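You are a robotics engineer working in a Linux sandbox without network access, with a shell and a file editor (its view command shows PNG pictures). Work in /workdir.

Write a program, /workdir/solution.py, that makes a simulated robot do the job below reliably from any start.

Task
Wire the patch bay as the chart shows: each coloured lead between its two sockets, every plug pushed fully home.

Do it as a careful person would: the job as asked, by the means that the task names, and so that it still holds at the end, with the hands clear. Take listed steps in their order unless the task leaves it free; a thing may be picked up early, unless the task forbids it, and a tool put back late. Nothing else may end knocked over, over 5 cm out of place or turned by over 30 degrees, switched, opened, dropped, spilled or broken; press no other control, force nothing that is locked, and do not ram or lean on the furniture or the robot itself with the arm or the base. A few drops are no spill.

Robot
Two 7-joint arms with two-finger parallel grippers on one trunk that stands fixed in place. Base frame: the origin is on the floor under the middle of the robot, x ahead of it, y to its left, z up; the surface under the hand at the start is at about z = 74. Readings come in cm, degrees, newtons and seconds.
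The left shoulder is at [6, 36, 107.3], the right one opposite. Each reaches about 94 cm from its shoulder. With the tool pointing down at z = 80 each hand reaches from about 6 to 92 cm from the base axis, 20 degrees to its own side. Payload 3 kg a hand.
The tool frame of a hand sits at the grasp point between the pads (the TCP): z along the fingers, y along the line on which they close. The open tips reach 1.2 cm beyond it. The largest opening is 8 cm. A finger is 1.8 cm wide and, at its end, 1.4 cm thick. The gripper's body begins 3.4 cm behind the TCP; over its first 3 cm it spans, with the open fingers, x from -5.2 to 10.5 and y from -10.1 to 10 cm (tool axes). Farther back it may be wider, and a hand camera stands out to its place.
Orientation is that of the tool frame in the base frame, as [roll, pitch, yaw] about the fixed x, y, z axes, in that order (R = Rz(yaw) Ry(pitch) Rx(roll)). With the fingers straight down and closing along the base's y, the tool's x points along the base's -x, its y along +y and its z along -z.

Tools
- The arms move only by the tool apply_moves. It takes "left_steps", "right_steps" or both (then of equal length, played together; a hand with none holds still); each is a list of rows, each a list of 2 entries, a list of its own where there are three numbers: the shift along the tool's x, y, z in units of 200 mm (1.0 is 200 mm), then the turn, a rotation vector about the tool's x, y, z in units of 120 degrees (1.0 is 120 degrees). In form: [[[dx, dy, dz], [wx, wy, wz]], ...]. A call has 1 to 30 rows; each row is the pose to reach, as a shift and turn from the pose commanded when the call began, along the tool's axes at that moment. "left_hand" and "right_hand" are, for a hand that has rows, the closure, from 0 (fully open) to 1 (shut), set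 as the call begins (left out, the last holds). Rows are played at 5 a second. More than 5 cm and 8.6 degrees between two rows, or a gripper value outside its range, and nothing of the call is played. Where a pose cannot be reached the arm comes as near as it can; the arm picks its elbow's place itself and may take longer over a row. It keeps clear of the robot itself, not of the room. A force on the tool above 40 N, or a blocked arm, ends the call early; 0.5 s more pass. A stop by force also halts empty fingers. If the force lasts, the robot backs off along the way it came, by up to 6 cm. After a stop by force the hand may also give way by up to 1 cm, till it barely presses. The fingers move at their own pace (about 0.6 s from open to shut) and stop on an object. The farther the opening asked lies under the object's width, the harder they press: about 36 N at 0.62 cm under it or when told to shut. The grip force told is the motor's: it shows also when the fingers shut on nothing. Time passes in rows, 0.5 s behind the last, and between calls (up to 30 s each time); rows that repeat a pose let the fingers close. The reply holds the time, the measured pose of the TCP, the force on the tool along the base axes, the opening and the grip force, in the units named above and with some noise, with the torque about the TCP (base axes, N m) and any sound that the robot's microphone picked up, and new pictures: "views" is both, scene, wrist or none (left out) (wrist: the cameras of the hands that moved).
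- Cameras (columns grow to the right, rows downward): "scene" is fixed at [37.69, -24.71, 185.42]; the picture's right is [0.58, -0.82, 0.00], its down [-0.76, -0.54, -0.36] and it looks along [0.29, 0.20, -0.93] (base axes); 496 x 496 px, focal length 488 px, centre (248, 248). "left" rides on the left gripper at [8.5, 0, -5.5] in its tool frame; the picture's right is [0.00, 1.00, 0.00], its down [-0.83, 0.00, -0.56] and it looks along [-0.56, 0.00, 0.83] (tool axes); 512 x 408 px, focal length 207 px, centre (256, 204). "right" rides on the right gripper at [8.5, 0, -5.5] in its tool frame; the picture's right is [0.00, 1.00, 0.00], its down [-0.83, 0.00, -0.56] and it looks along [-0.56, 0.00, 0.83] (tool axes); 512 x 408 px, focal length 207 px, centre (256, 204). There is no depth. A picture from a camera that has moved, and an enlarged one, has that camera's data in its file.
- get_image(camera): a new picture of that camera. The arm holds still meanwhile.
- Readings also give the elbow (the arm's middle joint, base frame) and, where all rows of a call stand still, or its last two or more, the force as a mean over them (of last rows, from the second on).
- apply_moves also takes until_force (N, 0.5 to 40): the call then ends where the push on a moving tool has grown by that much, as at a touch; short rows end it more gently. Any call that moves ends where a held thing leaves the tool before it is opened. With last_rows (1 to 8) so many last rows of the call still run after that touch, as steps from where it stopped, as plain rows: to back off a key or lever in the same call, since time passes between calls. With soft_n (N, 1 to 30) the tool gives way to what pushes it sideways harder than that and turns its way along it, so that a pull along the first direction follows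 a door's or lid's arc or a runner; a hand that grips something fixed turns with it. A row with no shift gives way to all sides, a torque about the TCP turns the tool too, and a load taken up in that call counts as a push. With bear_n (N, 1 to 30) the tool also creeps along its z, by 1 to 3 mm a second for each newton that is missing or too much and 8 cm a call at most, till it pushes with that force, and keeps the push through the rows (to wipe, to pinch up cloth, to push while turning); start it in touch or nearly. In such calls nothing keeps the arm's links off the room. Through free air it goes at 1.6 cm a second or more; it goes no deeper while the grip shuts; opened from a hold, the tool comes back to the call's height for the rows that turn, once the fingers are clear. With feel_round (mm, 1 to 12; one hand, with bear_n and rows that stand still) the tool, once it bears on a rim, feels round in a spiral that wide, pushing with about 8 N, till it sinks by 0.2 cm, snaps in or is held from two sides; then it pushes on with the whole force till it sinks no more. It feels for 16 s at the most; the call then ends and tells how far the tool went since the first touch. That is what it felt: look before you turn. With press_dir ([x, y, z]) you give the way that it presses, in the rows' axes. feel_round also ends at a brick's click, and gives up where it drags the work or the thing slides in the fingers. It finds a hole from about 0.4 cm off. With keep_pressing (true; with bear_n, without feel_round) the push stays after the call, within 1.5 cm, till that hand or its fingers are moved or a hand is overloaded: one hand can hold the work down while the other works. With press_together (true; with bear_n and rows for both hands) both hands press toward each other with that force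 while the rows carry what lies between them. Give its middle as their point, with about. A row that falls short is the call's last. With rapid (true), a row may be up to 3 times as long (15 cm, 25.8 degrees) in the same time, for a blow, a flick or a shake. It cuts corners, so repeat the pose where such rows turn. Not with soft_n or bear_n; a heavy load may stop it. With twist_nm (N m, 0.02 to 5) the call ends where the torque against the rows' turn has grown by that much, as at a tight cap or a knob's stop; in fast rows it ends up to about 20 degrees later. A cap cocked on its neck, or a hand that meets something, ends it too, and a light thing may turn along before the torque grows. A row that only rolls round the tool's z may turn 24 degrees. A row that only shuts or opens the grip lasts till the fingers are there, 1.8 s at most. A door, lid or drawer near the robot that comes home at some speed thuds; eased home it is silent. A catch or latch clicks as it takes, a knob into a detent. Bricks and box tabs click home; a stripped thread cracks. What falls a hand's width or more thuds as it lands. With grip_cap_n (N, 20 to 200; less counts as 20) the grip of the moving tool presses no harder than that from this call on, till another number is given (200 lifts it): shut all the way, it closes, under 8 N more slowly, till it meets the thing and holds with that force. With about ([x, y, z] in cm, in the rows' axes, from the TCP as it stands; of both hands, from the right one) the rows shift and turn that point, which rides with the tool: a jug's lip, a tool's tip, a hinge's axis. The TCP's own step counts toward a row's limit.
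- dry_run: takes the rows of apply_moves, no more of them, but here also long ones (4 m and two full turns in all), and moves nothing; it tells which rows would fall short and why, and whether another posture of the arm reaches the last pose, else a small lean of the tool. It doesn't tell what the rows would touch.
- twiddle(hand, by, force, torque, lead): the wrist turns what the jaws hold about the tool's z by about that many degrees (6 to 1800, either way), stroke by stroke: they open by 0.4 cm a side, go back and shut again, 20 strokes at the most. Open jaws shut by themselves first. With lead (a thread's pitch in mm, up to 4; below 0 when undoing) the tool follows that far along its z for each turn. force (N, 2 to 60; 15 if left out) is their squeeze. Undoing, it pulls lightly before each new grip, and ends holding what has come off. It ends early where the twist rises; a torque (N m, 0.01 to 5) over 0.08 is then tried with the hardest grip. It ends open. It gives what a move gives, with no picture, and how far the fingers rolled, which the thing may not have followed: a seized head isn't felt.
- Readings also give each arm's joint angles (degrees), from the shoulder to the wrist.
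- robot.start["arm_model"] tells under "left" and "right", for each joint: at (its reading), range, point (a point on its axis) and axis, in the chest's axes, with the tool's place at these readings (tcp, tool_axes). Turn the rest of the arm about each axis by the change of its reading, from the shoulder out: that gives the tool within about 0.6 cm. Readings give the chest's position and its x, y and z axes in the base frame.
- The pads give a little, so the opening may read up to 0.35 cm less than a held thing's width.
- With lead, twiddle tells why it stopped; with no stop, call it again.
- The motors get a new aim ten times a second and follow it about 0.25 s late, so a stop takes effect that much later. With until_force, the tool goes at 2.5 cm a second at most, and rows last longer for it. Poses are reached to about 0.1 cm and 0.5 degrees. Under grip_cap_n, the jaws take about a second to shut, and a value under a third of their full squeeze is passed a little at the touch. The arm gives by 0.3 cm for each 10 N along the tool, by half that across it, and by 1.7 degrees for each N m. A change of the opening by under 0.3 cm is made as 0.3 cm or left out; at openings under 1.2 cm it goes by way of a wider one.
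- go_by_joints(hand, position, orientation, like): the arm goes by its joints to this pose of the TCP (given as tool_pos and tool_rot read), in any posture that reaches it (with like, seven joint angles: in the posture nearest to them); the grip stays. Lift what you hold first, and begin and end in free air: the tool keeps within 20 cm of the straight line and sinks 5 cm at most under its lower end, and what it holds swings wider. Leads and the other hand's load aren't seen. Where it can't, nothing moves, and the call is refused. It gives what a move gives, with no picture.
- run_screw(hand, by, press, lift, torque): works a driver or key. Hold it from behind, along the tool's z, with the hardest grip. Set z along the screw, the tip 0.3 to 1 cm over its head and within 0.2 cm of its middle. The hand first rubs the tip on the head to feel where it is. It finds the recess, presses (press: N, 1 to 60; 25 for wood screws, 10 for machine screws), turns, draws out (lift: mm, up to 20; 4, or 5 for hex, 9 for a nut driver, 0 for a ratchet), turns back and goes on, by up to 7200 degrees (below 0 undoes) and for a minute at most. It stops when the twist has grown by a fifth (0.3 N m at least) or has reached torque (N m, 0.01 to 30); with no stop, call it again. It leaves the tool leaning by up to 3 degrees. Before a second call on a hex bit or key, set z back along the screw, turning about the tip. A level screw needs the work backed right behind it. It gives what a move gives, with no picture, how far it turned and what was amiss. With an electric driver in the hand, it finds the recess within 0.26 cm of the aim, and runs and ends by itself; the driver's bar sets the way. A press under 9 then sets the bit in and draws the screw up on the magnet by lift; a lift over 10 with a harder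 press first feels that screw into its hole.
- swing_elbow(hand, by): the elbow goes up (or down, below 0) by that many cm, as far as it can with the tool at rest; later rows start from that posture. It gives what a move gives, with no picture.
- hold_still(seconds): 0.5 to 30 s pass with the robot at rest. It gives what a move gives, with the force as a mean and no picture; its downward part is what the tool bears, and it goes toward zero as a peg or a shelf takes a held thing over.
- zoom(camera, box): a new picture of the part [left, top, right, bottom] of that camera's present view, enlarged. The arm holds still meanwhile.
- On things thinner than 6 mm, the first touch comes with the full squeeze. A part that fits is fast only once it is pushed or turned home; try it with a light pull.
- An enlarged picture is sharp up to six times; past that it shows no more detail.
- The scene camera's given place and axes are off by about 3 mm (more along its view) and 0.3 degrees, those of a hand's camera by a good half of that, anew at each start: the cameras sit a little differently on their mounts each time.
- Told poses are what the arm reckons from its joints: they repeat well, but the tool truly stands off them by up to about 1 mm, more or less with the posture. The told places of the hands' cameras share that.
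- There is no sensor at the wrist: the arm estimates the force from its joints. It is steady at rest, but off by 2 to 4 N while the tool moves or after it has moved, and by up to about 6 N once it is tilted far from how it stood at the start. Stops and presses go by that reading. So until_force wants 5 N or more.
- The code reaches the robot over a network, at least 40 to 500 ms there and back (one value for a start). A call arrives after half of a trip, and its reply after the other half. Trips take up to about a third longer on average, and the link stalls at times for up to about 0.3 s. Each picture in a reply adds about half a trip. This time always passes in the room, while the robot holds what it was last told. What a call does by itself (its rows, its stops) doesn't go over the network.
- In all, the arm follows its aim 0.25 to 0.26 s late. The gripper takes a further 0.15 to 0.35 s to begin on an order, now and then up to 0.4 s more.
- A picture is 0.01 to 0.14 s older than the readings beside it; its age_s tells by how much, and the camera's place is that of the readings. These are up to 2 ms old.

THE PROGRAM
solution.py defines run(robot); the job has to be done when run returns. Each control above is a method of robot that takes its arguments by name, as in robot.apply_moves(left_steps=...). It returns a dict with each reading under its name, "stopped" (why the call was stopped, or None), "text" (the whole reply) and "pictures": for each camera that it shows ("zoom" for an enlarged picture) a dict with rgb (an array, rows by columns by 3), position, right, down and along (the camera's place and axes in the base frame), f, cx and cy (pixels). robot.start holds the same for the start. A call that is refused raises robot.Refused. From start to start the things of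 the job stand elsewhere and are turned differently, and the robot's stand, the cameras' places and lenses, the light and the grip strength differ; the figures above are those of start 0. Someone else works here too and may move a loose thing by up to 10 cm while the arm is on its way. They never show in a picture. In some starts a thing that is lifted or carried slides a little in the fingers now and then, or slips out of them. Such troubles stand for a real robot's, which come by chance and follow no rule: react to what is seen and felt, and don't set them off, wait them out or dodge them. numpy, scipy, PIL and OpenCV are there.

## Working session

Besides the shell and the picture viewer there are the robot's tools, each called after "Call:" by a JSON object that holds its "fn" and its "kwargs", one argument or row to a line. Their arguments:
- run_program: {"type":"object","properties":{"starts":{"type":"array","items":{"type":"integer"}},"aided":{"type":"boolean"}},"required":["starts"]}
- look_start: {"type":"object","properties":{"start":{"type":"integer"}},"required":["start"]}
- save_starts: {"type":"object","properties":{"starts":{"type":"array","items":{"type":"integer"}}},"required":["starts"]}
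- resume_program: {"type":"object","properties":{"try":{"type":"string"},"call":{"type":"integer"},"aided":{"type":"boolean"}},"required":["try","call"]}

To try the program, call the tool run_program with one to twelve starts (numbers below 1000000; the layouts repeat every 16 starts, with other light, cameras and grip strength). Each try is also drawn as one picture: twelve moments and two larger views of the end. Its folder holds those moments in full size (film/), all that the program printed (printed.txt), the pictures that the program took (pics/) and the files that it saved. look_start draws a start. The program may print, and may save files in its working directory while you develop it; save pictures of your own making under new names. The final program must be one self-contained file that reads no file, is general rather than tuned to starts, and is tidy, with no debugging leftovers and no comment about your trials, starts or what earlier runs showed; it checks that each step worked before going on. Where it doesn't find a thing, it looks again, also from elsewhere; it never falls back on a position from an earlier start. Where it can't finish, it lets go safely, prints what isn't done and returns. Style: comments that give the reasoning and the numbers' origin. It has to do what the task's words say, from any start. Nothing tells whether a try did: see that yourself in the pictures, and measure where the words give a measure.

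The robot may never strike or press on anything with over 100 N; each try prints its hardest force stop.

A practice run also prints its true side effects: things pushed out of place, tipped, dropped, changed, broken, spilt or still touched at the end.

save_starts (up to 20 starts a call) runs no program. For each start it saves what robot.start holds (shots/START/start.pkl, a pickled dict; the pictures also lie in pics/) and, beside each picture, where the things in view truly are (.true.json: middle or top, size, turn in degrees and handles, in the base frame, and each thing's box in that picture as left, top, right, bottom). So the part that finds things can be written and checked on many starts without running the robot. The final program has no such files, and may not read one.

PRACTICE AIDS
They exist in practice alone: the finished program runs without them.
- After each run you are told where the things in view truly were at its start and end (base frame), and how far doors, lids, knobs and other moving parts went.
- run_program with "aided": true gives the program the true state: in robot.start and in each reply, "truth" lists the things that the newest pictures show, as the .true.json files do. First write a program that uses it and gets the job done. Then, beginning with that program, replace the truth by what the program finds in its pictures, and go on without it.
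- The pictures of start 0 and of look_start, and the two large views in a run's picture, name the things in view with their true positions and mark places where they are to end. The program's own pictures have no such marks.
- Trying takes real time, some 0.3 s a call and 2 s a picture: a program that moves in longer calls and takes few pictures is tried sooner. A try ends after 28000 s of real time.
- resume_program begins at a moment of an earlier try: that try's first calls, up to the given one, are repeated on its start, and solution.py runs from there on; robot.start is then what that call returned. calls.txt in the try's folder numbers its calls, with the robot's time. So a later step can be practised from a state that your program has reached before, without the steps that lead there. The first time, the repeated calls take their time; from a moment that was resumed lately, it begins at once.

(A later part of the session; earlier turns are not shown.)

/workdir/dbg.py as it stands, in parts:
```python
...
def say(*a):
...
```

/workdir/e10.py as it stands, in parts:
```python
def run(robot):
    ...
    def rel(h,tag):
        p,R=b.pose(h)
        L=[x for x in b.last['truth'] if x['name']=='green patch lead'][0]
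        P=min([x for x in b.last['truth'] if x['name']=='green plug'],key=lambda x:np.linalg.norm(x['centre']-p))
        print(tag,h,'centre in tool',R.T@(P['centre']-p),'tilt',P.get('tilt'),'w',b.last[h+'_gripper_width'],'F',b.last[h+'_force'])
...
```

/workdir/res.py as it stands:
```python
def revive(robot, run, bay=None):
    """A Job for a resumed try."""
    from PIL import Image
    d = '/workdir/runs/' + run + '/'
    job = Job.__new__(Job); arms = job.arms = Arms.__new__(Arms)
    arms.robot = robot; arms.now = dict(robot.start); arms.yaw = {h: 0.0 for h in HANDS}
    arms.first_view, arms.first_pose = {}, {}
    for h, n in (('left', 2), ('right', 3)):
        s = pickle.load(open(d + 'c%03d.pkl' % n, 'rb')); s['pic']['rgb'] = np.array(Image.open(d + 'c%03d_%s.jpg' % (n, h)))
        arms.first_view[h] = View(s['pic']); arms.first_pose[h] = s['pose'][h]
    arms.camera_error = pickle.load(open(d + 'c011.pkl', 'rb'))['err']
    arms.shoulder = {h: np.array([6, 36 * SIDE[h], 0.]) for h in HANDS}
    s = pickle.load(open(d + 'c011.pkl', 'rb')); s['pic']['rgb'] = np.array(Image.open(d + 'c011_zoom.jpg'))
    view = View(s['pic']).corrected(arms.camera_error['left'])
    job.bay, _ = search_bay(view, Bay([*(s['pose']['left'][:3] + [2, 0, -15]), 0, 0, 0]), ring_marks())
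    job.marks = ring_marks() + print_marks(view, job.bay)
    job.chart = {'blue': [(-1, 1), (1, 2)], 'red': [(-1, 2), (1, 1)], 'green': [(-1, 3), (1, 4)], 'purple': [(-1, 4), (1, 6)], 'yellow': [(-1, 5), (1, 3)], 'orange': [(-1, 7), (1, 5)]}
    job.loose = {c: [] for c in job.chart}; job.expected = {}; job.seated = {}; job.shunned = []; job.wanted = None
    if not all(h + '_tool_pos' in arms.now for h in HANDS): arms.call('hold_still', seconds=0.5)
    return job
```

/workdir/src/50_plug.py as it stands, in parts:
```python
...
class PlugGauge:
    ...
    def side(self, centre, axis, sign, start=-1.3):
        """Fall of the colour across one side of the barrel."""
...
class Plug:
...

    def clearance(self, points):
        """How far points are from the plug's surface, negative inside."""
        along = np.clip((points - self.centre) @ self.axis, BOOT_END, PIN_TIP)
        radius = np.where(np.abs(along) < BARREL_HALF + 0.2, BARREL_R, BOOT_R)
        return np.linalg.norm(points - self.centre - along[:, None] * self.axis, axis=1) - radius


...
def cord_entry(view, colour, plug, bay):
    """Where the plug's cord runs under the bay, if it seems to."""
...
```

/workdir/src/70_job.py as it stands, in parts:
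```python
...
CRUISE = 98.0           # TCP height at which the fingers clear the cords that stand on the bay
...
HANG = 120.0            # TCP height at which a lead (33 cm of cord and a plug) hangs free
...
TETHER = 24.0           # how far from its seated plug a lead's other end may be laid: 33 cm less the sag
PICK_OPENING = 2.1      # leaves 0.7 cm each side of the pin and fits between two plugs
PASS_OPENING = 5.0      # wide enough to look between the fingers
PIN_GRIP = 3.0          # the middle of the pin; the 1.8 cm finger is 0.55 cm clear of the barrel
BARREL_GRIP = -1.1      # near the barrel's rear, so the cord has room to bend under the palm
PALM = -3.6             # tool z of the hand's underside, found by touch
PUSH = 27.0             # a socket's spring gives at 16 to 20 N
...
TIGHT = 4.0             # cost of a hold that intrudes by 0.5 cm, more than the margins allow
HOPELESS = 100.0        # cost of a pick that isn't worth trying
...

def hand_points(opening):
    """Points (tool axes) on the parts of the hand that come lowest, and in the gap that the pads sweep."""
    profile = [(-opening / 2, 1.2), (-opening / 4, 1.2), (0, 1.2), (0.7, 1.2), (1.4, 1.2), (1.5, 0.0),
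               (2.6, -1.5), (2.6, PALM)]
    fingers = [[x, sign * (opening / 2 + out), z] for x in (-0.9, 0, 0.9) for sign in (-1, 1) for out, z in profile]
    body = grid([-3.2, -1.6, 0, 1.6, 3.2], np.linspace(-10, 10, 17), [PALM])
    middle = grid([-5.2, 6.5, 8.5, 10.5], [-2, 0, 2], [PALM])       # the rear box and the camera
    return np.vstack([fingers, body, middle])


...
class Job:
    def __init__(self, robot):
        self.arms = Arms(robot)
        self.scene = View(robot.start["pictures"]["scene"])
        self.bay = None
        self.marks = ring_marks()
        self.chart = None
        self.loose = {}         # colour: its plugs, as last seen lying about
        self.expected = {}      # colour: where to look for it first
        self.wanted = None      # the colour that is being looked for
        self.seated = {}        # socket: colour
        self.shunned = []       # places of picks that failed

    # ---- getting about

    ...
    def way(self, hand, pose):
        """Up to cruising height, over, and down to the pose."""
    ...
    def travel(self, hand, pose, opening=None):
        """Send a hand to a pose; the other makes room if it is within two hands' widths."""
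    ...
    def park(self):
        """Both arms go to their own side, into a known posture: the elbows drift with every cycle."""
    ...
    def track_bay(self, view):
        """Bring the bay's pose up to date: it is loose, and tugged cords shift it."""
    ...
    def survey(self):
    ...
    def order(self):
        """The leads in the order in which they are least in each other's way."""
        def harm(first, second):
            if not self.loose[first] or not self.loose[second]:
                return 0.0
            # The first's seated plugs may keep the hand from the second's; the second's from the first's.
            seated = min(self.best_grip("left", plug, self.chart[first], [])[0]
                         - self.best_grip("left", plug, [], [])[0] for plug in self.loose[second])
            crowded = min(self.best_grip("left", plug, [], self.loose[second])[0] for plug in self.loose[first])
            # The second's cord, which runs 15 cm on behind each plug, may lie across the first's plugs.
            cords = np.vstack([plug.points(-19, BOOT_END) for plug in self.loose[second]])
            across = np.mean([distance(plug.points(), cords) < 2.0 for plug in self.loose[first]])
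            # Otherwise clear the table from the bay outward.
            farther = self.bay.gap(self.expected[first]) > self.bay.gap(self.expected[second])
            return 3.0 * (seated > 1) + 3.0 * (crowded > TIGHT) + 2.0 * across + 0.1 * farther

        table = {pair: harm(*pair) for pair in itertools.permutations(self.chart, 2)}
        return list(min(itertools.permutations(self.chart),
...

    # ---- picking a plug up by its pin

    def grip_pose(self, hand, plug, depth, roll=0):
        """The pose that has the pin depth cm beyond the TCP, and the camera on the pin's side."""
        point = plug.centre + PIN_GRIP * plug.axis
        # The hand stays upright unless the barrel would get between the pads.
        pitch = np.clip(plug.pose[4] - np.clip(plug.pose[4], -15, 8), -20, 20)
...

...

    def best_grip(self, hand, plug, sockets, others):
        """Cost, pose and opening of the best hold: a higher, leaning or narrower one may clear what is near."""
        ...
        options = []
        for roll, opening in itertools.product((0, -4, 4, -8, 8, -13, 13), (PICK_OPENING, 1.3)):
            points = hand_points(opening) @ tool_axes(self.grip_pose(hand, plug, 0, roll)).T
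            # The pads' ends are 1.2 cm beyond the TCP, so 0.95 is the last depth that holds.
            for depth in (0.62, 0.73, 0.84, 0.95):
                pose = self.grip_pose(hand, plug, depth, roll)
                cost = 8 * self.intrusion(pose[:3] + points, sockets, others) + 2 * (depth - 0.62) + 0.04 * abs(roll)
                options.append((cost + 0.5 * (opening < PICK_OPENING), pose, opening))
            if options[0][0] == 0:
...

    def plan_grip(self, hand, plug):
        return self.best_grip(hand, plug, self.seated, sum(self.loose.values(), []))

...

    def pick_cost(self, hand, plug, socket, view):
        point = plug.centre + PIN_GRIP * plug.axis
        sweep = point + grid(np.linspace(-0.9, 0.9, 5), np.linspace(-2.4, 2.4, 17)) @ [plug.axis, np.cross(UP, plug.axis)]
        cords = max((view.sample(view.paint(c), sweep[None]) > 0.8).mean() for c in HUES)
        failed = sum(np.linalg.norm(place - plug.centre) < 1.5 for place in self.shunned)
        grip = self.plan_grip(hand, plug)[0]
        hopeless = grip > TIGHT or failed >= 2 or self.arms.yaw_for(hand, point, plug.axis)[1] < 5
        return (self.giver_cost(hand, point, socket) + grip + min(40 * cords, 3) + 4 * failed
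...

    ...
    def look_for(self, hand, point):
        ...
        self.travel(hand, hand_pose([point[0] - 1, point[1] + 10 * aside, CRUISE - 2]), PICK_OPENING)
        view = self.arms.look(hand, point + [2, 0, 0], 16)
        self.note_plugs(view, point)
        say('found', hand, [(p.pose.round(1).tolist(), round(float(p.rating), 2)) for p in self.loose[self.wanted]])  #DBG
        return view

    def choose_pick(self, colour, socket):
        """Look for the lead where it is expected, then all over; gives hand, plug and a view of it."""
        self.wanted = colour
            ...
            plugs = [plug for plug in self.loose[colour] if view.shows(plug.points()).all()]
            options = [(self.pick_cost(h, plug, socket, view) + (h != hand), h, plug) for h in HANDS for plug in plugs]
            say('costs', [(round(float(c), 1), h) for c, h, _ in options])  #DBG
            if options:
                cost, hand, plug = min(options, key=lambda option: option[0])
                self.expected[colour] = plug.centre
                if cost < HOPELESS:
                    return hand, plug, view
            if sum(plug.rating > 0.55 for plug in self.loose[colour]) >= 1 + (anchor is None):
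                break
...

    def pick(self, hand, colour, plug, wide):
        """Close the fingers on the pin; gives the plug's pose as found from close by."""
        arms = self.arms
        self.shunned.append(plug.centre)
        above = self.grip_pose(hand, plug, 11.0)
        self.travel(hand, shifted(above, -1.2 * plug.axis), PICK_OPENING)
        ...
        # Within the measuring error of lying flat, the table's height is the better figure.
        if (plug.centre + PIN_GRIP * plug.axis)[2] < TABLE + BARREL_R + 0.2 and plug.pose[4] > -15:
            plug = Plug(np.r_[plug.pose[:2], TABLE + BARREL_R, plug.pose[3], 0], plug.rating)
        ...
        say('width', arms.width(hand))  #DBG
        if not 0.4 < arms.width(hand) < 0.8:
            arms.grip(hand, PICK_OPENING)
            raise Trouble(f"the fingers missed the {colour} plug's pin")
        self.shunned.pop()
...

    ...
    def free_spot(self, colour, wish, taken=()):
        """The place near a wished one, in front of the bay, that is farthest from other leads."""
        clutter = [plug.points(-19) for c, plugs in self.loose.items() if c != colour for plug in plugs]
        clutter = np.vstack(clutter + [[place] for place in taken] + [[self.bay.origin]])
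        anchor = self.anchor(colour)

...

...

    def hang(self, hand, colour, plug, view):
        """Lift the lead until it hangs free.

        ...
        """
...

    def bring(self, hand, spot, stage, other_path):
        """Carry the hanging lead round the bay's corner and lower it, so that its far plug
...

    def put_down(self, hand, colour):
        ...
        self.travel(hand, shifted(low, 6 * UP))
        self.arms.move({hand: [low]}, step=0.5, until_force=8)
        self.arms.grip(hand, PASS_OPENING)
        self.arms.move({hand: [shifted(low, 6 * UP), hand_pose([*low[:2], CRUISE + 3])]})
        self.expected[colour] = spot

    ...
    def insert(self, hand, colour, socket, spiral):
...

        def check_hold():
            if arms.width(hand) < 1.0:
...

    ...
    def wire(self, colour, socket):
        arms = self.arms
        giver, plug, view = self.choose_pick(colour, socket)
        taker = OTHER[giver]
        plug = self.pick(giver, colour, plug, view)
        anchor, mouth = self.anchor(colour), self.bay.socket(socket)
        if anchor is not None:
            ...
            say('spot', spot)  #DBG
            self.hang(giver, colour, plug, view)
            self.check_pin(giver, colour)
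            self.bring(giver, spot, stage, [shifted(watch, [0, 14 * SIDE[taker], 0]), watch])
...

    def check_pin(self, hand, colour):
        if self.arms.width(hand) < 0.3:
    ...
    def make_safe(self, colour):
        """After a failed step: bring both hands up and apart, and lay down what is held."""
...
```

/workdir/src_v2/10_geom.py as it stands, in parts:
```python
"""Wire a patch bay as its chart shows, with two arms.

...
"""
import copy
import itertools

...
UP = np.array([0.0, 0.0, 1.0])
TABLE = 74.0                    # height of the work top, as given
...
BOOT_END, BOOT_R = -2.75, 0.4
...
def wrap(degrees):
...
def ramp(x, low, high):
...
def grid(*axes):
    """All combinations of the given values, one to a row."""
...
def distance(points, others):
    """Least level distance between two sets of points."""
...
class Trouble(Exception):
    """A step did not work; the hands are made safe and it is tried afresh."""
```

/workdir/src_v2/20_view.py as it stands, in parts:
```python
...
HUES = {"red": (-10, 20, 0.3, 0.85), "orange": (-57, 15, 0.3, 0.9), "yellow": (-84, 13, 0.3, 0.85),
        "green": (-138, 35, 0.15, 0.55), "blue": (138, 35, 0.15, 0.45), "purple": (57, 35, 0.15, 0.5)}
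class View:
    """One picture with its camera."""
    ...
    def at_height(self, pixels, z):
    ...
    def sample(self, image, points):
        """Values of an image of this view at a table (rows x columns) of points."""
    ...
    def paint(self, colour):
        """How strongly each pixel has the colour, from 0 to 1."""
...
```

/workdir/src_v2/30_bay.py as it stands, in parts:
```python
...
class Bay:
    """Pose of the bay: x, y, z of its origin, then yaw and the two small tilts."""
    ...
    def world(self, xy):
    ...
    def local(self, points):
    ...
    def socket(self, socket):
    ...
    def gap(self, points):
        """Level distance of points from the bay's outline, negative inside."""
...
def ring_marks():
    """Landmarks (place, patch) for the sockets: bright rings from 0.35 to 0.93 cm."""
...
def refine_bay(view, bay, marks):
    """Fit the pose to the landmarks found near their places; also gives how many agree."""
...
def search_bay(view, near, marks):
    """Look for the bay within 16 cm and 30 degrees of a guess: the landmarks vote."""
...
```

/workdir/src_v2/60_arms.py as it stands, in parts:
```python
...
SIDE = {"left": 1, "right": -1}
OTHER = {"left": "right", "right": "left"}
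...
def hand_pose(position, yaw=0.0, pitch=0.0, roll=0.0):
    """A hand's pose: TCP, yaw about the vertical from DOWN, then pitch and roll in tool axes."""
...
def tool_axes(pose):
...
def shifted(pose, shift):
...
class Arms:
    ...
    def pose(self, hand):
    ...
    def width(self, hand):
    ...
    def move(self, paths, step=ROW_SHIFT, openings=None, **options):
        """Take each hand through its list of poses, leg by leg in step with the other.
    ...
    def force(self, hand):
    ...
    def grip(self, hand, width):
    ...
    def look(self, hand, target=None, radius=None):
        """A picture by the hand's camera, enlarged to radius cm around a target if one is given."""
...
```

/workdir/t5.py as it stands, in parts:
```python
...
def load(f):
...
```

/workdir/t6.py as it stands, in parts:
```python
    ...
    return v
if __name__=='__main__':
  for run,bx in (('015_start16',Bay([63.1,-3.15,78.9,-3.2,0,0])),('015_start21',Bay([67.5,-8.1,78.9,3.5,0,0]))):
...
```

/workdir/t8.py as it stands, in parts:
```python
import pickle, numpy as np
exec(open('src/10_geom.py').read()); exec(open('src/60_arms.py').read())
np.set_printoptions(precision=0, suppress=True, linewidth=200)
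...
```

View /workdir/v/a.png

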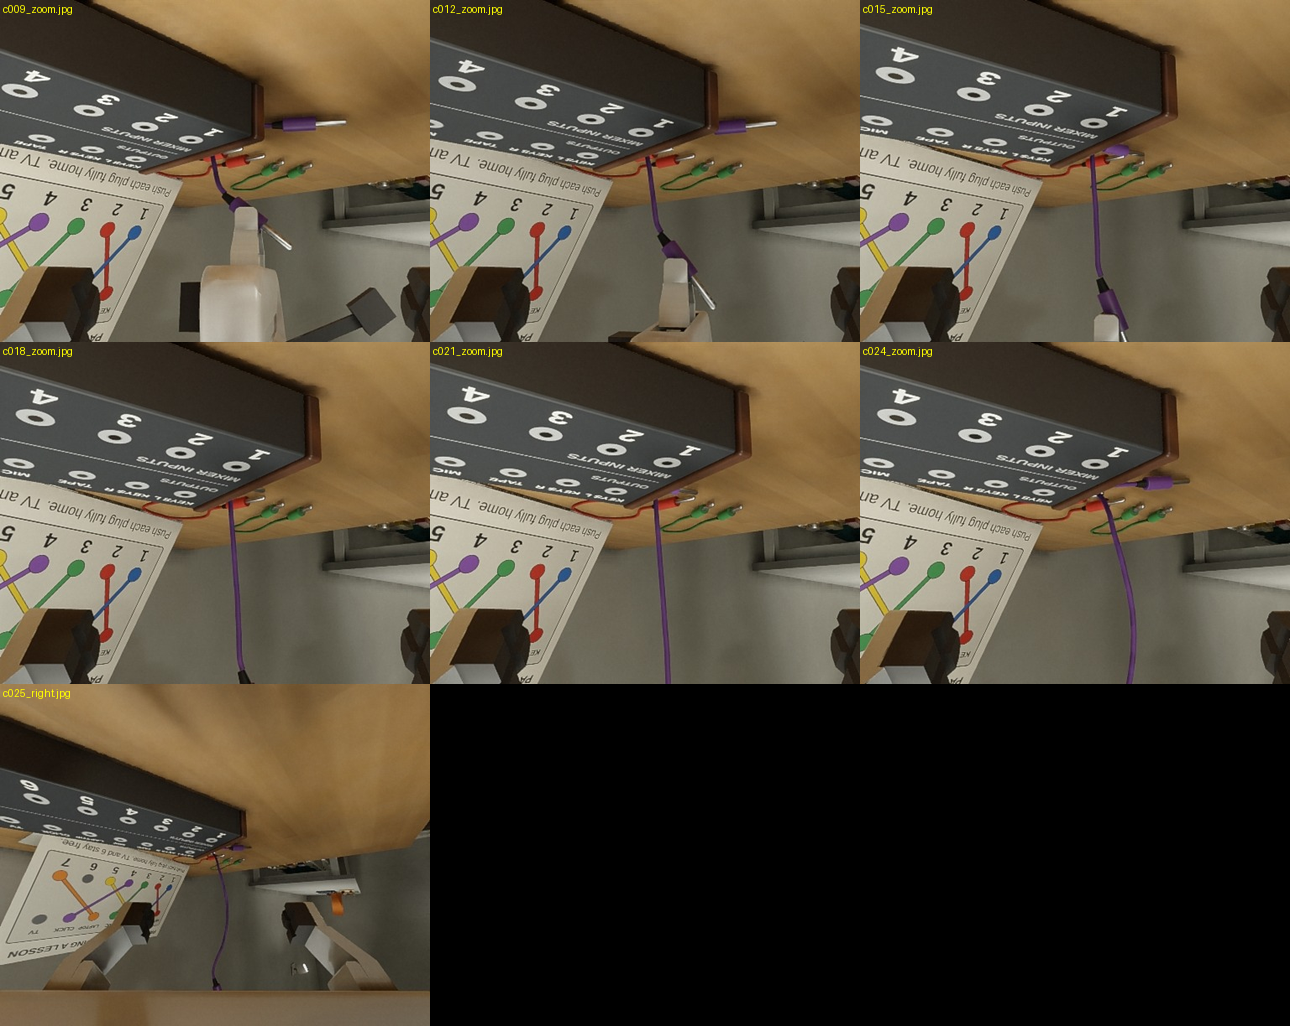

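```bash
cd /workdir && cat > t10.py <<'EOF'
exec(open('t6.py').read().split("if __name__")[0])
import json
tiles=[]
for n in range(16):
    T={}
    for f in glob.glob(f'shots/{n}/pics/000_*.true.json'):
        for t in json.load(open(f))['things']: T[t['name']+str(t['centre'])]=t
    T=list(T.values())
    b=[t for t in T if t['name']=='patch bay']
    st=pickle.load(open(f'shots/{n}/start.pkl','rb'))
    if b:
        b=b[0]; bay=Bay([b['centre'][0],b['centre'][1],78.9,wrap(2*(b['yaw']+90))/2,0,0])
    else:
        bay=max((search_bay(View(st['pictures'][h]),Bay([66,0,78.9,0,0,0]),ring_marks()) for h in ('left','right')),key=lambda f:f[1])[0]
    out=[]
    for t in T:
        if 'patch lead' in t['name']:
            c=np.array(t['corners']); g=bay.gap(c)
            if g.min()<1.0: out.append((t['name'].split()[0], g.round(1).tolist()))
    print(n, bay.pose[[0,1,3]], len([t for t in T if 'patch lead' in t['name']]), out)
    v=View(st['pictures']['scene']); rgb=st['pictures']['scene']['rgb']
    xs=np.arange(95,35,-0.25); ys=np.arange(50,-50,-0.25)
    P=np.stack(np.meshgrid(xs,ys,[74.3],indexing='ij'),-1).reshape(len(xs),len(ys),3)
    im=v.sample(rgb,P).copy()
    cv2.putText(im,str(n),(5,20),0,0.7,(255,255,0),2); tiles.append(im)
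Image.fromarray(np.vstack([np.hstack(tiles[i:i+4]) for i in range(0,16,4)])).save('v/b.png')
EOF
python t10.py
```

```text
0 [63.1 -3.1 -3. ] 6 []
1 [65.  -3.5  4.8] 6 [('purple', [-1.6, -0.0, 7.1, 3.9])]
2 [68.2  2.8 -1.8] 6 []
3 [63.3 -3.5 -0.7] 6 []
4 [67.4 -3.1  5.5] 6 [('yellow', [0.5, -1.9, 8.6, 10.3]), ('orange', [7.5, 2.1, -0.7, 5.6])]
5 [67.2 -8.   3.4] 6 []
6 [70.8  2.5  1.8] 6 [('red', [-1.7, 1.0, 8.3, 7.0]), ('yellow', [4.2, -2.6, -5.2, 4.2]), ('purple', [4.9, -2.6, -0.1, 5.6])]
7 [61.1  6.  -0.7] 6 [('purple', [-5.9, -7.3, 4.8, 7.2])]
8 [73.1  3.1 -0.3] 6 [('purple', [11.8, 0.9, 3.5, 12.9])]
9 [ 63.9 -13.1   7.1] 6 []
10 [63.5 -7.8  0.2] 6 []
11 [67.5 -8.6  1.9] 6 [('yellow', [10.2, -3.7, -3.0, 11.5])]
12 [63.7  2.2 -0.9] 6 [('yellow', [5.7, -0.1, -2.7, 4.9])]
13 [62.9 -8.4 -6.5] 6 []
14 [65.4  7.4 -4.7] 6 [('yellow', [5.6, 0.8, -1.8, 3.1]), ('purple', [7.1, -1.4, 0.9, 8.8])]
15 [69.4  2.4 -5.5] 6 [('yellow', [7.2, 1.6, -0.9, 3.7])]
```

View /workdir/v/b.png

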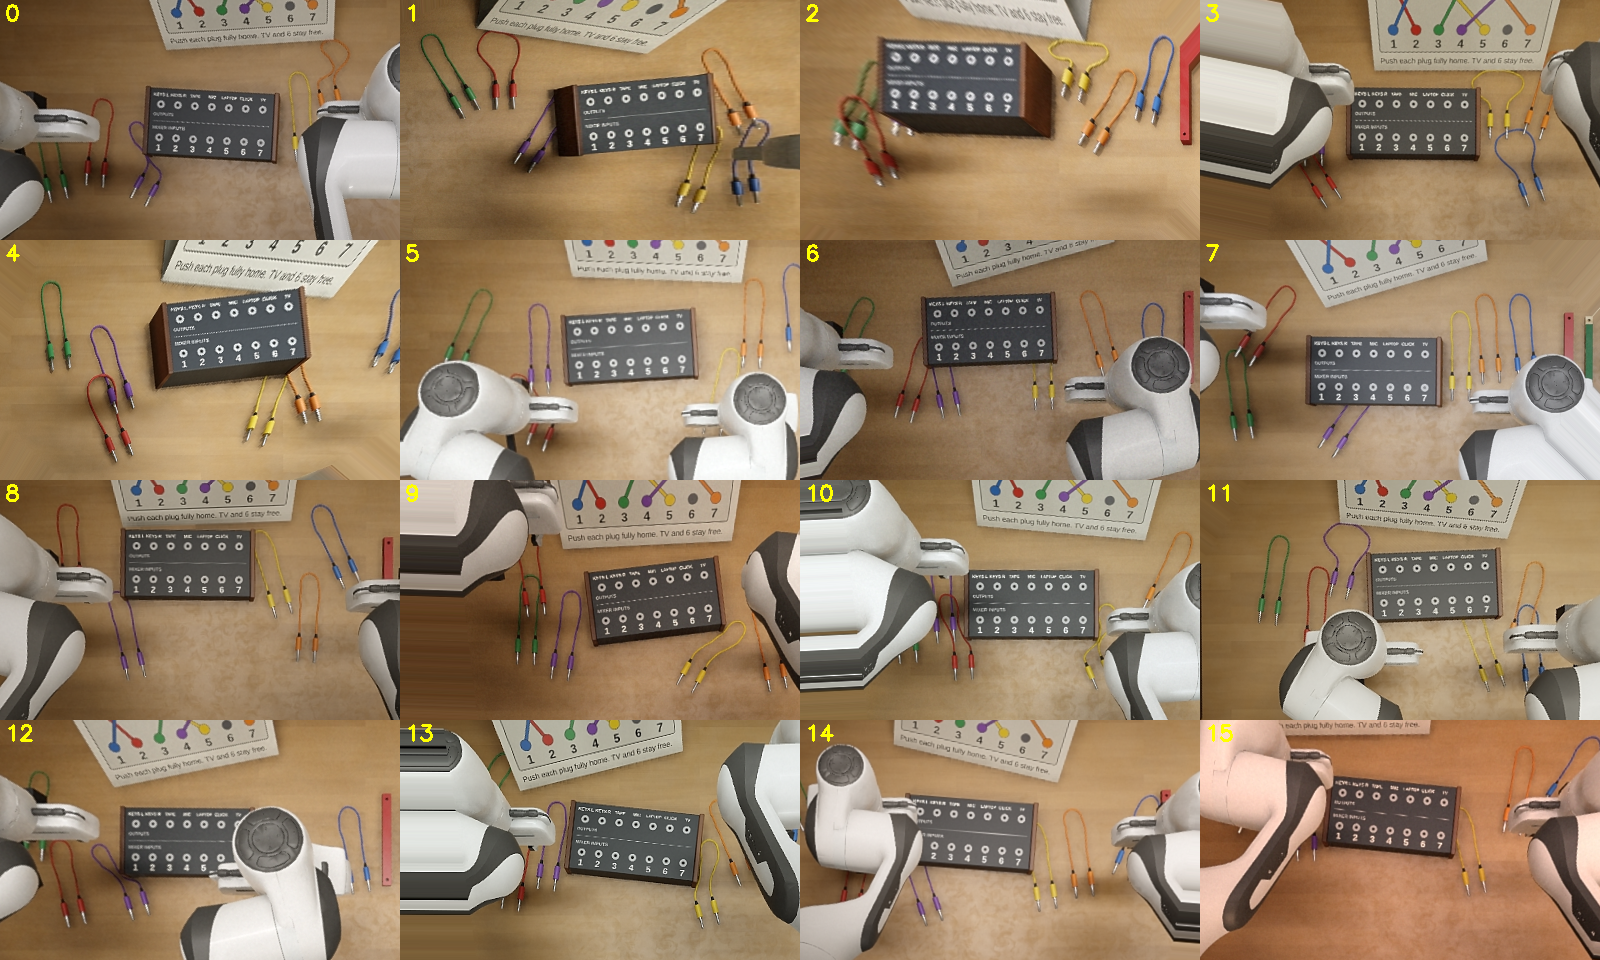

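```bash
cd /workdir && cp -r src src_v3 && python - <<'EOF'
import re
p='src/70_job.py'; s=open(p).read()
def rep(a,b,n=1):
    global s
    assert s.count(a)==n,(a,s.count(a))
    s=s.replace(a,b)

rep('''PICK_OPENING = 2.1      # leaves 0.7 cm each side of the pin and fits between two plugs
PASS_OPENING = 5.0      # wide enough to look between the fingers
PIN_GRIP = 3.0          # the middle of the pin; the 1.8 cm finger is 0.55 cm clear of the barrel
BARREL_GRIP = -1.1      # near the barrel's rear, so the cord has room to bend under the palm
''','''PICK_OPENING = 2.1      # leaves 0.7 cm each side of the pin and fits between two plugs
PASS_OPENING = 5.0      # wide enough to look between the fingers
END_GRIP = -1.1         # the end-on hold: near the barrel's rear, so the cord has room under the palm
''')
s=s.replace('BARREL_GRIP','END_GRIP')
rep('''

def hand_points(opening):''','''
# Ways to hold a lying plug: the place along it, and what the jaws then read.
Hold = collections.namedtuple("Hold", "name along width")
BY_PIN = Hold("pin", 3.0, 0.55)         # the 1.8 cm finger is 0.55 cm clear of the barrel
BY_BARREL = Hold("barrel", 0.0, 1.3)    # bears three times the pull of the smooth pin


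def hand_points(opening):''')
rep('''        self.shunned = []       # places of picks that failed
''','''        self.shunned = []       # places of picks that failed
        self.caught = set()     # colours whose cords held fast when lifted
''')
rep('''            seated = min(self.best_grip("left", plug, self.chart[first], [])[0]
                         - self.best_grip("left", plug, [], [])[0] for plug in self.loose[second])
            crowded = min(self.best_grip("left", plug, [], self.loose[second])[0] for plug in self.loose[first])
''','''            seated = min(cost(plug, self.chart[first], []) - cost(plug, [], []) for plug in self.loose[second])
            crowded = min(cost(plug, [], self.loose[second]) for plug in self.loose[first])
''')
rep('''            cords = np.vstack([plug.points(-19, BOOT_END) for plug in self.loose[second]])
            across = np.mean([distance(plug.points(), cords) < 2.0 for plug in self.loose[first]])
''','''            cords = np.vstack([plug.cord() for plug in self.loose[second]])
            across = np.mean([distance(plug.points(), cords) < 2.0 for plug in self.loose[first]])
            # If it runs under the bay, the hand has to rise at that edge, best before cords stand there.
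            edge = cords[np.abs(self.bay.gap(cords) - 0.5) < 1.5]
            sockets = np.array([self.bay.socket(socket) for socket in self.chart[first]])
            rising = 0.5 + 3.0 * (1 - ramp(distance(edge, sockets), 7, 15)) if len(edge) else 0.0
''')
rep('''            return 3.0 * (seated > 1) + 3.0 * (crowded > TIGHT) + 2.0 * across + 0.1 * farther
''','''            return 3.0 * (seated > 1) + 3.0 * (crowded > TIGHT) + 2.0 * across + rising + 0.1 * farther
''')
rep('''        def harm(first, second):
''','''        def cost(plug, sockets, others):
            return self.best_grip("left", plug, BY_PIN, sockets, others)[0]

        def harm(first, second):
''')
rep('''    # ---- picking a plug up by its pin

    def grip_pose(self, hand, plug, depth, roll=0):
        """The pose that has the pin depth cm beyond the TCP, and the camera on the pin's side."""
        point = plug.centre + PIN_GRIP * plug.axis
''','''    # ---- picking a plug up

    def grip_pose(self, hand, plug, hold, depth, roll=0):
        """The pose that has the plug's axis depth cm beyond the TCP, and the camera on the pin's side."""
        point = plug.centre + hold.along * plug.axis
''')
rep('''    def best_grip(self, hand, plug, sockets, others):''','''    def best_grip(self, hand, plug, hold, sockets, others):''')
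rep('''        for roll, opening in itertools.product((0, -4, 4, -8, 8, -13, 13), (PICK_OPENING, 1.3)):
            points = hand_points(opening) @ tool_axes(self.grip_pose(hand, plug, 0, roll)).T
''','''        for roll, play in itertools.product((0, -4, 4, -8, 8, -13, 13), (1.55, 0.75)):
            opening = hold.width + play
            points = hand_points(opening) @ tool_axes(self.grip_pose(hand, plug, hold, 0, roll)).T
''')
rep('''                pose = self.grip_pose(hand, plug, depth, roll)''','''                pose = self.grip_pose(hand, plug, hold, depth, roll)''')
rep('''0.5 * (opening < PICK_OPENING)''','''0.5 * (play < 1)''')
rep('''    def plan_grip(self, hand, plug):
        return self.best_grip(hand, plug, self.seated, sum(self.loose.values(), []))''','''    def plan_grip(self, hand, plug, hold):
        return self.best_grip(hand, plug, hold, self.seated, sum(self.loose.values(), []))''')
rep('''    def pick_cost(self, hand, plug, socket, view):
        point = plug.centre + PIN_GRIP * plug.axis
        sweep = point + grid(np.linspace(-0.9, 0.9, 5), np.linspace(-2.4, 2.4, 17)) @ [plug.axis, np.cross(UP, plug.axis)]
        cords = max((view.sample(view.paint(c), sweep[None]) > 0.8).mean() for c in HUES)
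''','''    def pick_cost(self, hand, plug, hold, socket, view):
        point = plug.centre + hold.along * plug.axis
        # Any lead's colour where the fingers come down means a cord in their way.
        sweep = grid(np.linspace(-0.9, 0.9, 5), np.linspace(-2.4, 2.4, 17))
        sweep = point + sweep[np.abs(sweep[:, 1]) > hold.width - 0.3] @ [plug.axis, np.cross(UP, plug.axis)]
        cords = max((view.sample(view.paint(c), sweep[None]) > 0.8).mean() for c in HUES)
''')
rep('''        grip = self.plan_grip(hand, plug)[0]''','''        grip = self.plan_grip(hand, plug, hold)[0]''')
rep('''        view = self.arms.look(hand, point + [2, 0, 0], 16)
''','''        view = self.arms.look(hand, point + [2, 0, 0], 16)
        bay, count = refine_bay(view, self.bay, self.marks)
        if count >= 10:
            self.bay = bay
''')
rep('''        """Look for the lead where it is expected, then all over; gives hand, plug and a view of it."""''',
'''        """Look for the lead where it is expected, then all over; gives hand, plug, hold and a view."""''')
rep('''            options = [(self.pick_cost(h, plug, socket, view) + (h != hand), h, plug) for h in HANDS for plug in plugs]
            say('costs', [(round(float(c), 1), h) for c, h, _ in options])  #DBG
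            if options:
                cost, hand, plug = min(options, key=lambda option: option[0])
                self.expected[colour] = plug.centre
                if cost < HOPELESS:
                    return hand, plug, view
''','''            if anchor is None and any(cord_entry(view, colour, plug, self.bay) is not None for plug in plugs):
                self.caught.add(colour)
            holds = {BY_BARREL: 0, BY_PIN: 8} if colour in self.caught else {BY_PIN: 0}
            options = [(self.pick_cost(h, plug, hold, socket, view) + holds[hold] + (h != hand), h, plug, hold)
                       for h in HANDS for plug in plugs for hold in holds]
            say('costs', [(round(float(c), 1), h, k.name) for c, h, _, k in options])  #DBG
            if options:
                cost, hand, plug, hold = min(options, key=lambda option: option[0])
                self.expected[colour] = plug.centre
                if cost < HOPELESS:
                    return hand, plug, hold, view
''')
rep('''    def pick(self, hand, colour, plug, wide):
        """Close the fingers on the pin; gives the plug's pose as found from close by."""''','''    def pick(self, hand, colour, plug, hold, wide):
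        """Close the fingers on the plug; gives its pose as found from close by."""''')
rep('''self.grip_pose(hand, plug, 11.0)''','''self.grip_pose(hand, plug, BY_PIN, 11.0)''')
rep('''        if (plug.centre + PIN_GRIP * plug.axis)[2] <''','''        if (plug.centre + hold.along * plug.axis)[2] <''')
rep('''self.plan_grip(hand, plug)
''','''self.plan_grip(hand, plug, hold)
''')
rep('''        if not 0.4 < arms.width(hand) < 0.8:
            arms.grip(hand, PICK_OPENING)
            raise Trouble(f"the fingers missed the {colour} plug's pin")''','''        if not -0.15 < arms.width(hand) - hold.width < 0.25:
            arms.grip(hand, opening)
            raise Trouble(f"the fingers missed the {colour} plug's {hold.name}")''')
rep('''        clutter = [plug.points(-19) for c, plugs in self.loose.items() if c != colour for plug in plugs]
''','''        clutter = [part for c, plugs in self.loose.items() if c != colour
                   for plug in plugs for part in (plug.points(), plug.cord())]
''')
a=s.index('    def hang(self'); b=s.index('    def bring(self')
s=s[:a]+'''    def hang(self, hand, colour, plug):
        """Lift the lead until it hangs free; near the bay with a feel for a cord that is caught."""
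        arms = self.arms
        start = arms.pose(hand)
        top = hand_pose([*start[:2], HANG], start[3])
        # The bay begins to slide at about 8 N.
        if self.bay.gap(plug.cord()).min() < 5 and arms.move({hand: [at_height(top, TABLE + 30)]}, 1.5, until_force=6):
            self.caught.add(colour)
            self.put_back(hand, start)
            raise Trouble(f"the {colour} cord is caught")
        arms.move({hand: [shifted(arms.pose(hand), 2.0 * UP), top]}, step=3.5)

    def put_back(self, hand, pose):
        self.arms.move({hand: [shifted(pose, 7 * UP)]})
        self.arms.move({hand: [shifted(pose, 2 * UP)]}, step=0.8, until_force=8)
        self.arms.grip(hand, PASS_OPENING)

    def draw_out(self, hand, colour, plug, view):
        """Lift a lead whose cord runs under the bay.

        A level pull would drag the bay along.  A pull straight up at its edge (up to 13 N) eases
        that edge and lets the cord slide out.  The edge hangs on the cord meanwhile and follows
        the hand, so the hand steers it back wherever it drifts.
        """
        arms, home = self.arms, self.bay
        entry = cord_entry(view, colour, plug, home)
        say('RECOVER entry', entry)  #DBG
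        if entry is None:
            entry = min(plug.cord()[::-1], key=lambda point: max(home.gap(point), 0.5))
        start = arms.pose(hand)
        slack = (entry - start[:3]) * [1, 1, 0]
        pose = hand_pose([*entry[:2], TABLE + max(0.8 * np.linalg.norm(slack), 8)], start[3])
        arms.move({hand: [shifted(start, 0.3 * slack + 4.5 * UP), pose]}, step=2.0)
        edge = home.local(entry)[:2]
        while pose[2] < HANG:
            pose[2] = min(pose[2] + 4.5, HANG)
            arms.move({hand: [pose]}, step=1.5)
            self.check_hold(hand, colour)
            pull = -arms.force(hand)[2]
            if pull > 4:
                seen = self.track_bay(arms.look(hand))
                drift = self.bay.world(edge) - home.world(edge)
                say('RECOVER draw', pose, arms.force(hand), seen, drift)  #DBG
                if drift[2] > 3.5 or pull > 25:
                    self.put_back(hand, start)
                    self.shunned.append(plug.centre)
                    raise Trouble(f"the {colour} cord is stuck under the bay")
                pose[:2] -= np.clip(drift[:2], -3, 3)
        self.track_bay(arms.look(hand))
        say('RECOVER drawn', self.bay.pose - home.pose, arms.force(hand))  #DBG
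        self.caught.discard(colour)

    def lay_out(self, hand, colour):
        """Lay a hanging lead along the front of the bay, and leave it for the next pick."""
        start = self.arms.pose(hand)
        outward = np.array([0, SIDE[hand], 0])
        end = self.free_spot(colour, np.array([*self.bay.origin[:2], TABLE]) + [-24, 0, 0] + 14 * outward)
        # The far plug lands first and trails behind; 34 cm stretch the cord nearly straight.
        over = hand_pose([*(end - 34 * outward)[:2], HANG], -90 * SIDE[hand])
        low = hand_pose(end + 3.8 * UP, over[3], -15)
        self.travel(hand, hand_pose([over[0], start[1], HANG], (start[3] + over[3]) / 2))
        self.travel(hand, over)
        self.arms.move({hand: [shifted(low, 22 * UP - 10 * outward), shifted(low, 3 * UP)]}, step=3.5)
        self.release(hand, low)
        self.loose[colour], self.expected[colour] = [], end

    def release(self, hand, low):
        self.arms.move({hand: [low]}, step=0.5, until_force=8)
        self.arms.grip(hand, PASS_OPENING)
        self.arms.move({hand: [shifted(low, 6 * UP), hand_pose([*low[:2], CRUISE + 3], low[3])]})

'''+s[b:]
rep('''        self.arms.move({hand: [low]}, step=0.5, until_force=8)
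        self.arms.grip(hand, PASS_OPENING)
        self.arms.move({hand: [shifted(low, 6 * UP), hand_pose([*low[:2], CRUISE + 3])]})
        self.expected[colour] = spot''','''        self.release(hand, low)
        self.expected[colour] = spot''')
rep('''        giver, plug, view = self.choose_pick(colour, socket)
        taker = OTHER[giver]
        plug = self.pick(giver, colour, plug, view)
''','''        giver, plug, hold, view = self.choose_pick(colour, socket)
        taker = OTHER[giver]
        plug = self.pick(giver, colour, plug, hold, view)
        if colour in self.caught:
            self.draw_out(giver, colour, plug, view)
            self.lay_out(giver, colour)
            return
''')
rep('''self.hang(giver, colour, plug, view)''','''self.hang(giver, colour, plug)''')
s=s.replace('self.check_pin(','self.check_hold(').replace('def check_pin(','def check_hold(')
open(p,'w').write(s)

p='src/50_plug.py'; s=open(p).read()
rep('''    def clearance(self, points):''','''    def cord(self):
        """About where its half of a lead that lies doubled up runs: 16 cm straight on."""
        return self.points(BOOT_END - 16, BOOT_END)

    def clearance(self, points):''')
open(p,'w').write(s)
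p='src/10_geom.py'; s=open(p).read()
rep('import copy\n','import collections\nimport copy\n')
open(p,'w').write(s)
EOF
sed -i 's/job.shunned = \[\];/job.shunned = []; job.caught = set();/' res.py
cat > e27.py <<'EOF'

def run(robot):
    job = Job(robot); job.survey(); home = job.bay
    order = job.order(); say('order', order)
    for colour in order:
        if not any(job.bay.gap(p.cord()).min() < 3 for p in job.loose[colour]): continue
        say('=====', colour)
        try:
            job.park()
            giver, plug, hold, view = job.choose_pick(colour, job.chart[colour][0])
            if colour not in job.caught: say('RECOVER not caught'); continue
            plug = job.pick(giver, colour, plug, hold, view)
            job.draw_out(giver, colour, plug, view)
            job.lay_out(giver, colour)
            job.park()
            job.choose_pick(colour, job.chart[colour][0])
        except Trouble as t:
            say('TROUBLE', t); job.make_safe(colour)
    say('CHECK', job.bay.pose - home.pose)
EOF
./mk.sh e27.py
```

```text
1603 solution.py
```

Call:
{"fn": "run_program", "kwargs": {
  "starts": [49,52,54,55],
  "aided": true
}}

```text
start 49: the program ran to its end; ended at 84 s after 49 calls; force stops 0; side effects: none; picture: runs/029_start49/film.png
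truly, at the start (base frame, cm): red patch lead middle [81.1, 26.4, 74.3]; red plug middle [70.5, 27.5, 74.7], turned -82.0 degrees; red plug middle [70.6, 23.3, 74.7], turned -76.0 degrees; blue patch lead middle [57.9, -35.1, 74.3]; blue plug middle [46.7, -31.4, 74.7], turned -76.0 degrees; blue plug middle [47.5, -35.5, 74.7], turned 95.0 degrees; yellow patch lead middle [56.2, -24.1, 74.3]; yellow plug middle [46.3, -17.9, 74.7], turned 45.0 degrees; yellow plug middle [44.7, -21.8, 74.7], turned 48.0 degrees; green patch lead middle [79.0, 40.9, 74.3]; green plug middle [67.9, 37.0, 74.7], turned 98.0 degrees; green plug middle [70.1, 33.4, 74.7], turned -48.0 degrees; orange patch lead middle [75.1, -28.1, 74.3]; orange plug middle [63.7, -30.9, 74.7], turned 89.0 degrees; orange plug middle [65.5, -34.7, 74.7], turned 63.0 degrees; purple patch lead middle [65.3, 13.2, 74.3]
truly, at the end (base frame, cm): red patch lead middle [81.1, 26.4, 74.3]; red plug middle [70.5, 27.5, 74.7], turned -81.0 degrees; red plug middle [70.7, 24.0, 74.7], turned -86.0 degrees; blue patch lead middle [57.9, -35.1, 74.3]; blue plug middle [46.7, -31.4, 74.7], turned -76.0 degrees; blue plug middle [47.5, -35.5, 74.7], turned 95.0 degrees; yellow patch lead middle [56.1, -24.1, 74.3]; yellow plug middle [46.3, -17.9, 74.7], turned 45.0 degrees; yellow plug middle [44.7, -21.7, 74.7], turned -109.0 degrees; green patch lead middle [79.0, 40.9, 74.3]; green plug middle [67.9, 37.0, 74.7], turned 98.0 degrees; green plug middle [70.1, 33.4, 74.7], turned -48.0 degrees; orange patch lead middle [75.1, -28.1, 74.3]; orange plug middle [63.7, -30.9, 74.7], turned 89.0 degrees; orange plug middle [65.5, -34.7, 74.7], turned 63.0 degrees; purple patch lead middle [36.1, -0.2, 75.9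]

start 52: the program ran to its end; ended at 91 s after 54 calls; force stops 0; side effects: none; picture: runs/029_start52/film.png
truly, at the start (base frame, cm): red patch lead middle [54.7, 24.6, 74.5]; red plug middle [43.2, 23.1, 74.7], turned 109.0 degrees; red plug middle [44.8, 19.1, 74.7], turned -60.0 degrees; blue patch lead middle [76.1, -48.2, 74.3]; blue plug middle [66.2, -42.5, 74.7], turned 49.0 degrees; blue plug middle [64.5, -46.3, 74.7], turned 62.0 degrees; yellow patch lead middle [58.4, -16.8, 74.3]; yellow plug middle [48.2, -11.1, 74.7], turned -106.0 degrees; yellow plug middle [46.9, -15.0, 74.7], turned 69.0 degrees; green patch lead middle [77.7, 37.2, 74.3]; green plug middle [66.0, 37.8, 74.7], turned 75.0 degrees; green plug middle [66.6, 33.6, 74.7], turned -71.0 degrees; orange patch lead middle [63.8, -21.8, 74.4]; orange plug middle [52.5, -23.4, 74.7], turned -156.0 degrees; orange plug middle [53.1, -26.8, 74.7], turned -73.0 degrees; purple patch lead middle [66.8, 23.9, 74.3]
truly, at the end (base frame, cm): red patch lead middle [54.7, 24.6, 74.5]; red plug middle [43.2, 23.1, 74.7], turned 109.0 degrees; red plug middle [44.8, 19.1, 74.7], turned -60.0 degrees; blue patch lead middle [76.1, -48.2, 74.3]; blue plug middle [66.2, -42.5, 74.7], turned 49.0 degrees; blue plug middle [64.5, -46.3, 74.7], turned 62.0 degrees; yellow patch lead middle [40.5, -7.0, 75.6]; yellow plug middle [43.0, 8.1, 74.7], turned 147.0 degrees; yellow plug middle [42.1, -23.6, 74.7], turned 7.0 degrees; green patch lead middle [77.7, 37.2, 74.3]; green plug middle [66.0, 37.8, 74.7], turned 75.0 degrees; green plug middle [66.6, 33.6, 74.7], turned -71.0 degrees; orange patch lead middle [63.4, -21.9, 74.3]; orange plug middle [52.4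, -24.7, 74.7], turned -36.0 degrees; orange plug middle [53.0, -26.9, 74.7], turned 99.0 degrees; purple patch lead middle [66.8, 23.9, 74.3]

start 54: the program ran to its end; ended at 181 s after 105 calls; force stops 0; side effects: none; picture: runs/029_start54/film.png
truly, at the start (base frame, cm): red patch lead middle [63.8, 20.3, 74.4]; red plug middle [53.5, 25.8, 74.7], turned 58.0 degrees; red plug middle [52.3, 21.9, 74.7], turned -105.0 degrees; blue patch lead middle [71.5, -37.9, 74.3]; blue plug middle [60.1, -35.6, 74.7], turned 9.0 degrees; blue plug middle [60.0, -39.8, 74.7], turned 80.0 degrees; yellow patch lead middle [66.9, -10.0, 74.3]; yellow plug middle [55.4, -8.3, 74.7], turned -70.0 degrees; yellow plug middle [55.5, -12.4, 74.7], turned 63.0 degrees; green patch lead middle [73.4, 36.7, 74.3]; green plug middle [63.8, 43.4, 74.7], turned 43.0 degrees; green plug middle [62.1, 39.6, 74.7], turned -103.0 degrees; orange patch lead middle [74.6, -23.5, 74.3]; orange plug middle [62.9, -24.6, 74.7], turned 73.0 degrees; orange plug middle [64.1, -28.6, 74.7], turned 95.0 degrees; purple patch lead middle [64.8, 15.7, 74.4]
truly, at the end (base frame, cm): red patch lead middle [47.7, -10.1, 76.1]; red plug middle [43.5, 4.9, 75.2], turned -168.0 degrees; red plug middle [44.2, -25.4, 75.3], turned 21.0 degrees; blue patch lead middle [71.5, -37.9, 74.3]; blue plug middle [60.1, -35.6, 74.7], turned 9.0 degrees; blue plug middle [60.0, -39.8, 74.7], turned 80.0 degrees; yellow patch lead middle [46.3, -8.7, 75.1]; yellow plug middle [34.6, -15.2, 74.7], turned 101.0 degrees; yellow plug middle [48.9, 3.7, 74.9], turned -39.0 degrees; green patch lead middle [73.4, 36.7, 74.3]; green plug middle [63.8, 43.4, 74.7], turned 43.0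 degrees; green plug middle [62.1, 39.6, 74.7], turned -103.0 degrees; orange patch lead middle [74.6, -23.5, 74.3]; orange plug middle [62.9, -24.6, 74.7], turned 73.0 degrees; orange plug middle [64.1, -28.6, 74.7], turned 95.0 degrees; purple patch lead middle [45.1, 1.4, 75.3]

start 55: the program ran to its end; ended at 71 s after 47 calls; force stops 0; side effects: none; picture: runs/029_start55/film.png
truly, at the start (base frame, cm): red patch lead middle [76.6, 31.4, 74.3]; red plug middle [68.1, 39.5, 74.7], turned 13.0 degrees; red plug middle [65.8, 35.9, 74.7], turned -113.0 degrees; blue patch lead middle [74.0, -29.9, 74.3]; blue plug middle [62.5, -29.1, 74.7], turned 17.0 degrees; blue plug middle [62.9, -33.3, 74.7], turned 87.0 degrees; yellow patch lead middle [69.3, -14.8, 74.3]; yellow plug middle [57.8, -12.7, 74.7], turned 73.0 degrees; yellow plug middle [57.8, -16.9, 74.7], turned 79.0 degrees; green patch lead middle [59.5, 41.1, 74.3]; green plug middle [47.8, 41.6, 74.7], turned 72.0 degrees; green plug middle [48.4, 37.4, 74.7], turned -58.0 degrees; orange patch lead middle [73.6, -21.3, 74.3]; orange plug middle [62.0, -20.1, 74.7], turned 62.0 degrees; orange plug middle [62.3, -24.3, 74.7], turned 83.0 degrees; purple patch lead middle [53.8, 10.5, 74.3]
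truly, at the end (base frame, cm): red patch lead middle [76.6, 31.4, 74.3]; red plug middle [68.1, 39.5, 74.7], turned 13.0 degrees; red plug middle [65.8, 35.9, 74.7], turned -113.0 degrees; blue patch lead middle [74.0, -29.9, 74.3]; blue plug middle [62.5, -29.1, 74.7], turned 17.0 degrees; blue plug middle [62.9, -33.3, 74.7], turned 87.0 degrees; yellow patch lead middle [69.3, -14.8, 74.3]; yellow plug middle [57.8, -12.7, 74.7], turned 73.0 degrees; yellow plug middle [57.8, -16.9, 74.7], turned 79.0 degrees; green patch lead middle [59.5, 41.1, 74.3]; green plug middle [47.8, 41.6, 74.7], turned 72.0 degrees; green plug middle [48.4, 37.4, 74.7], turned -58.0 degrees; orange patch lead middle [73.6, -21.3, 74.3]; orange plug middle [62.0, -20.1, 74.7], turned 62.0 degrees; orange plug middle [62.3, -24.3, 74.7], turned 83.0 degrees; purple patch lead middle [40.7, 5.2, 75.3]
```

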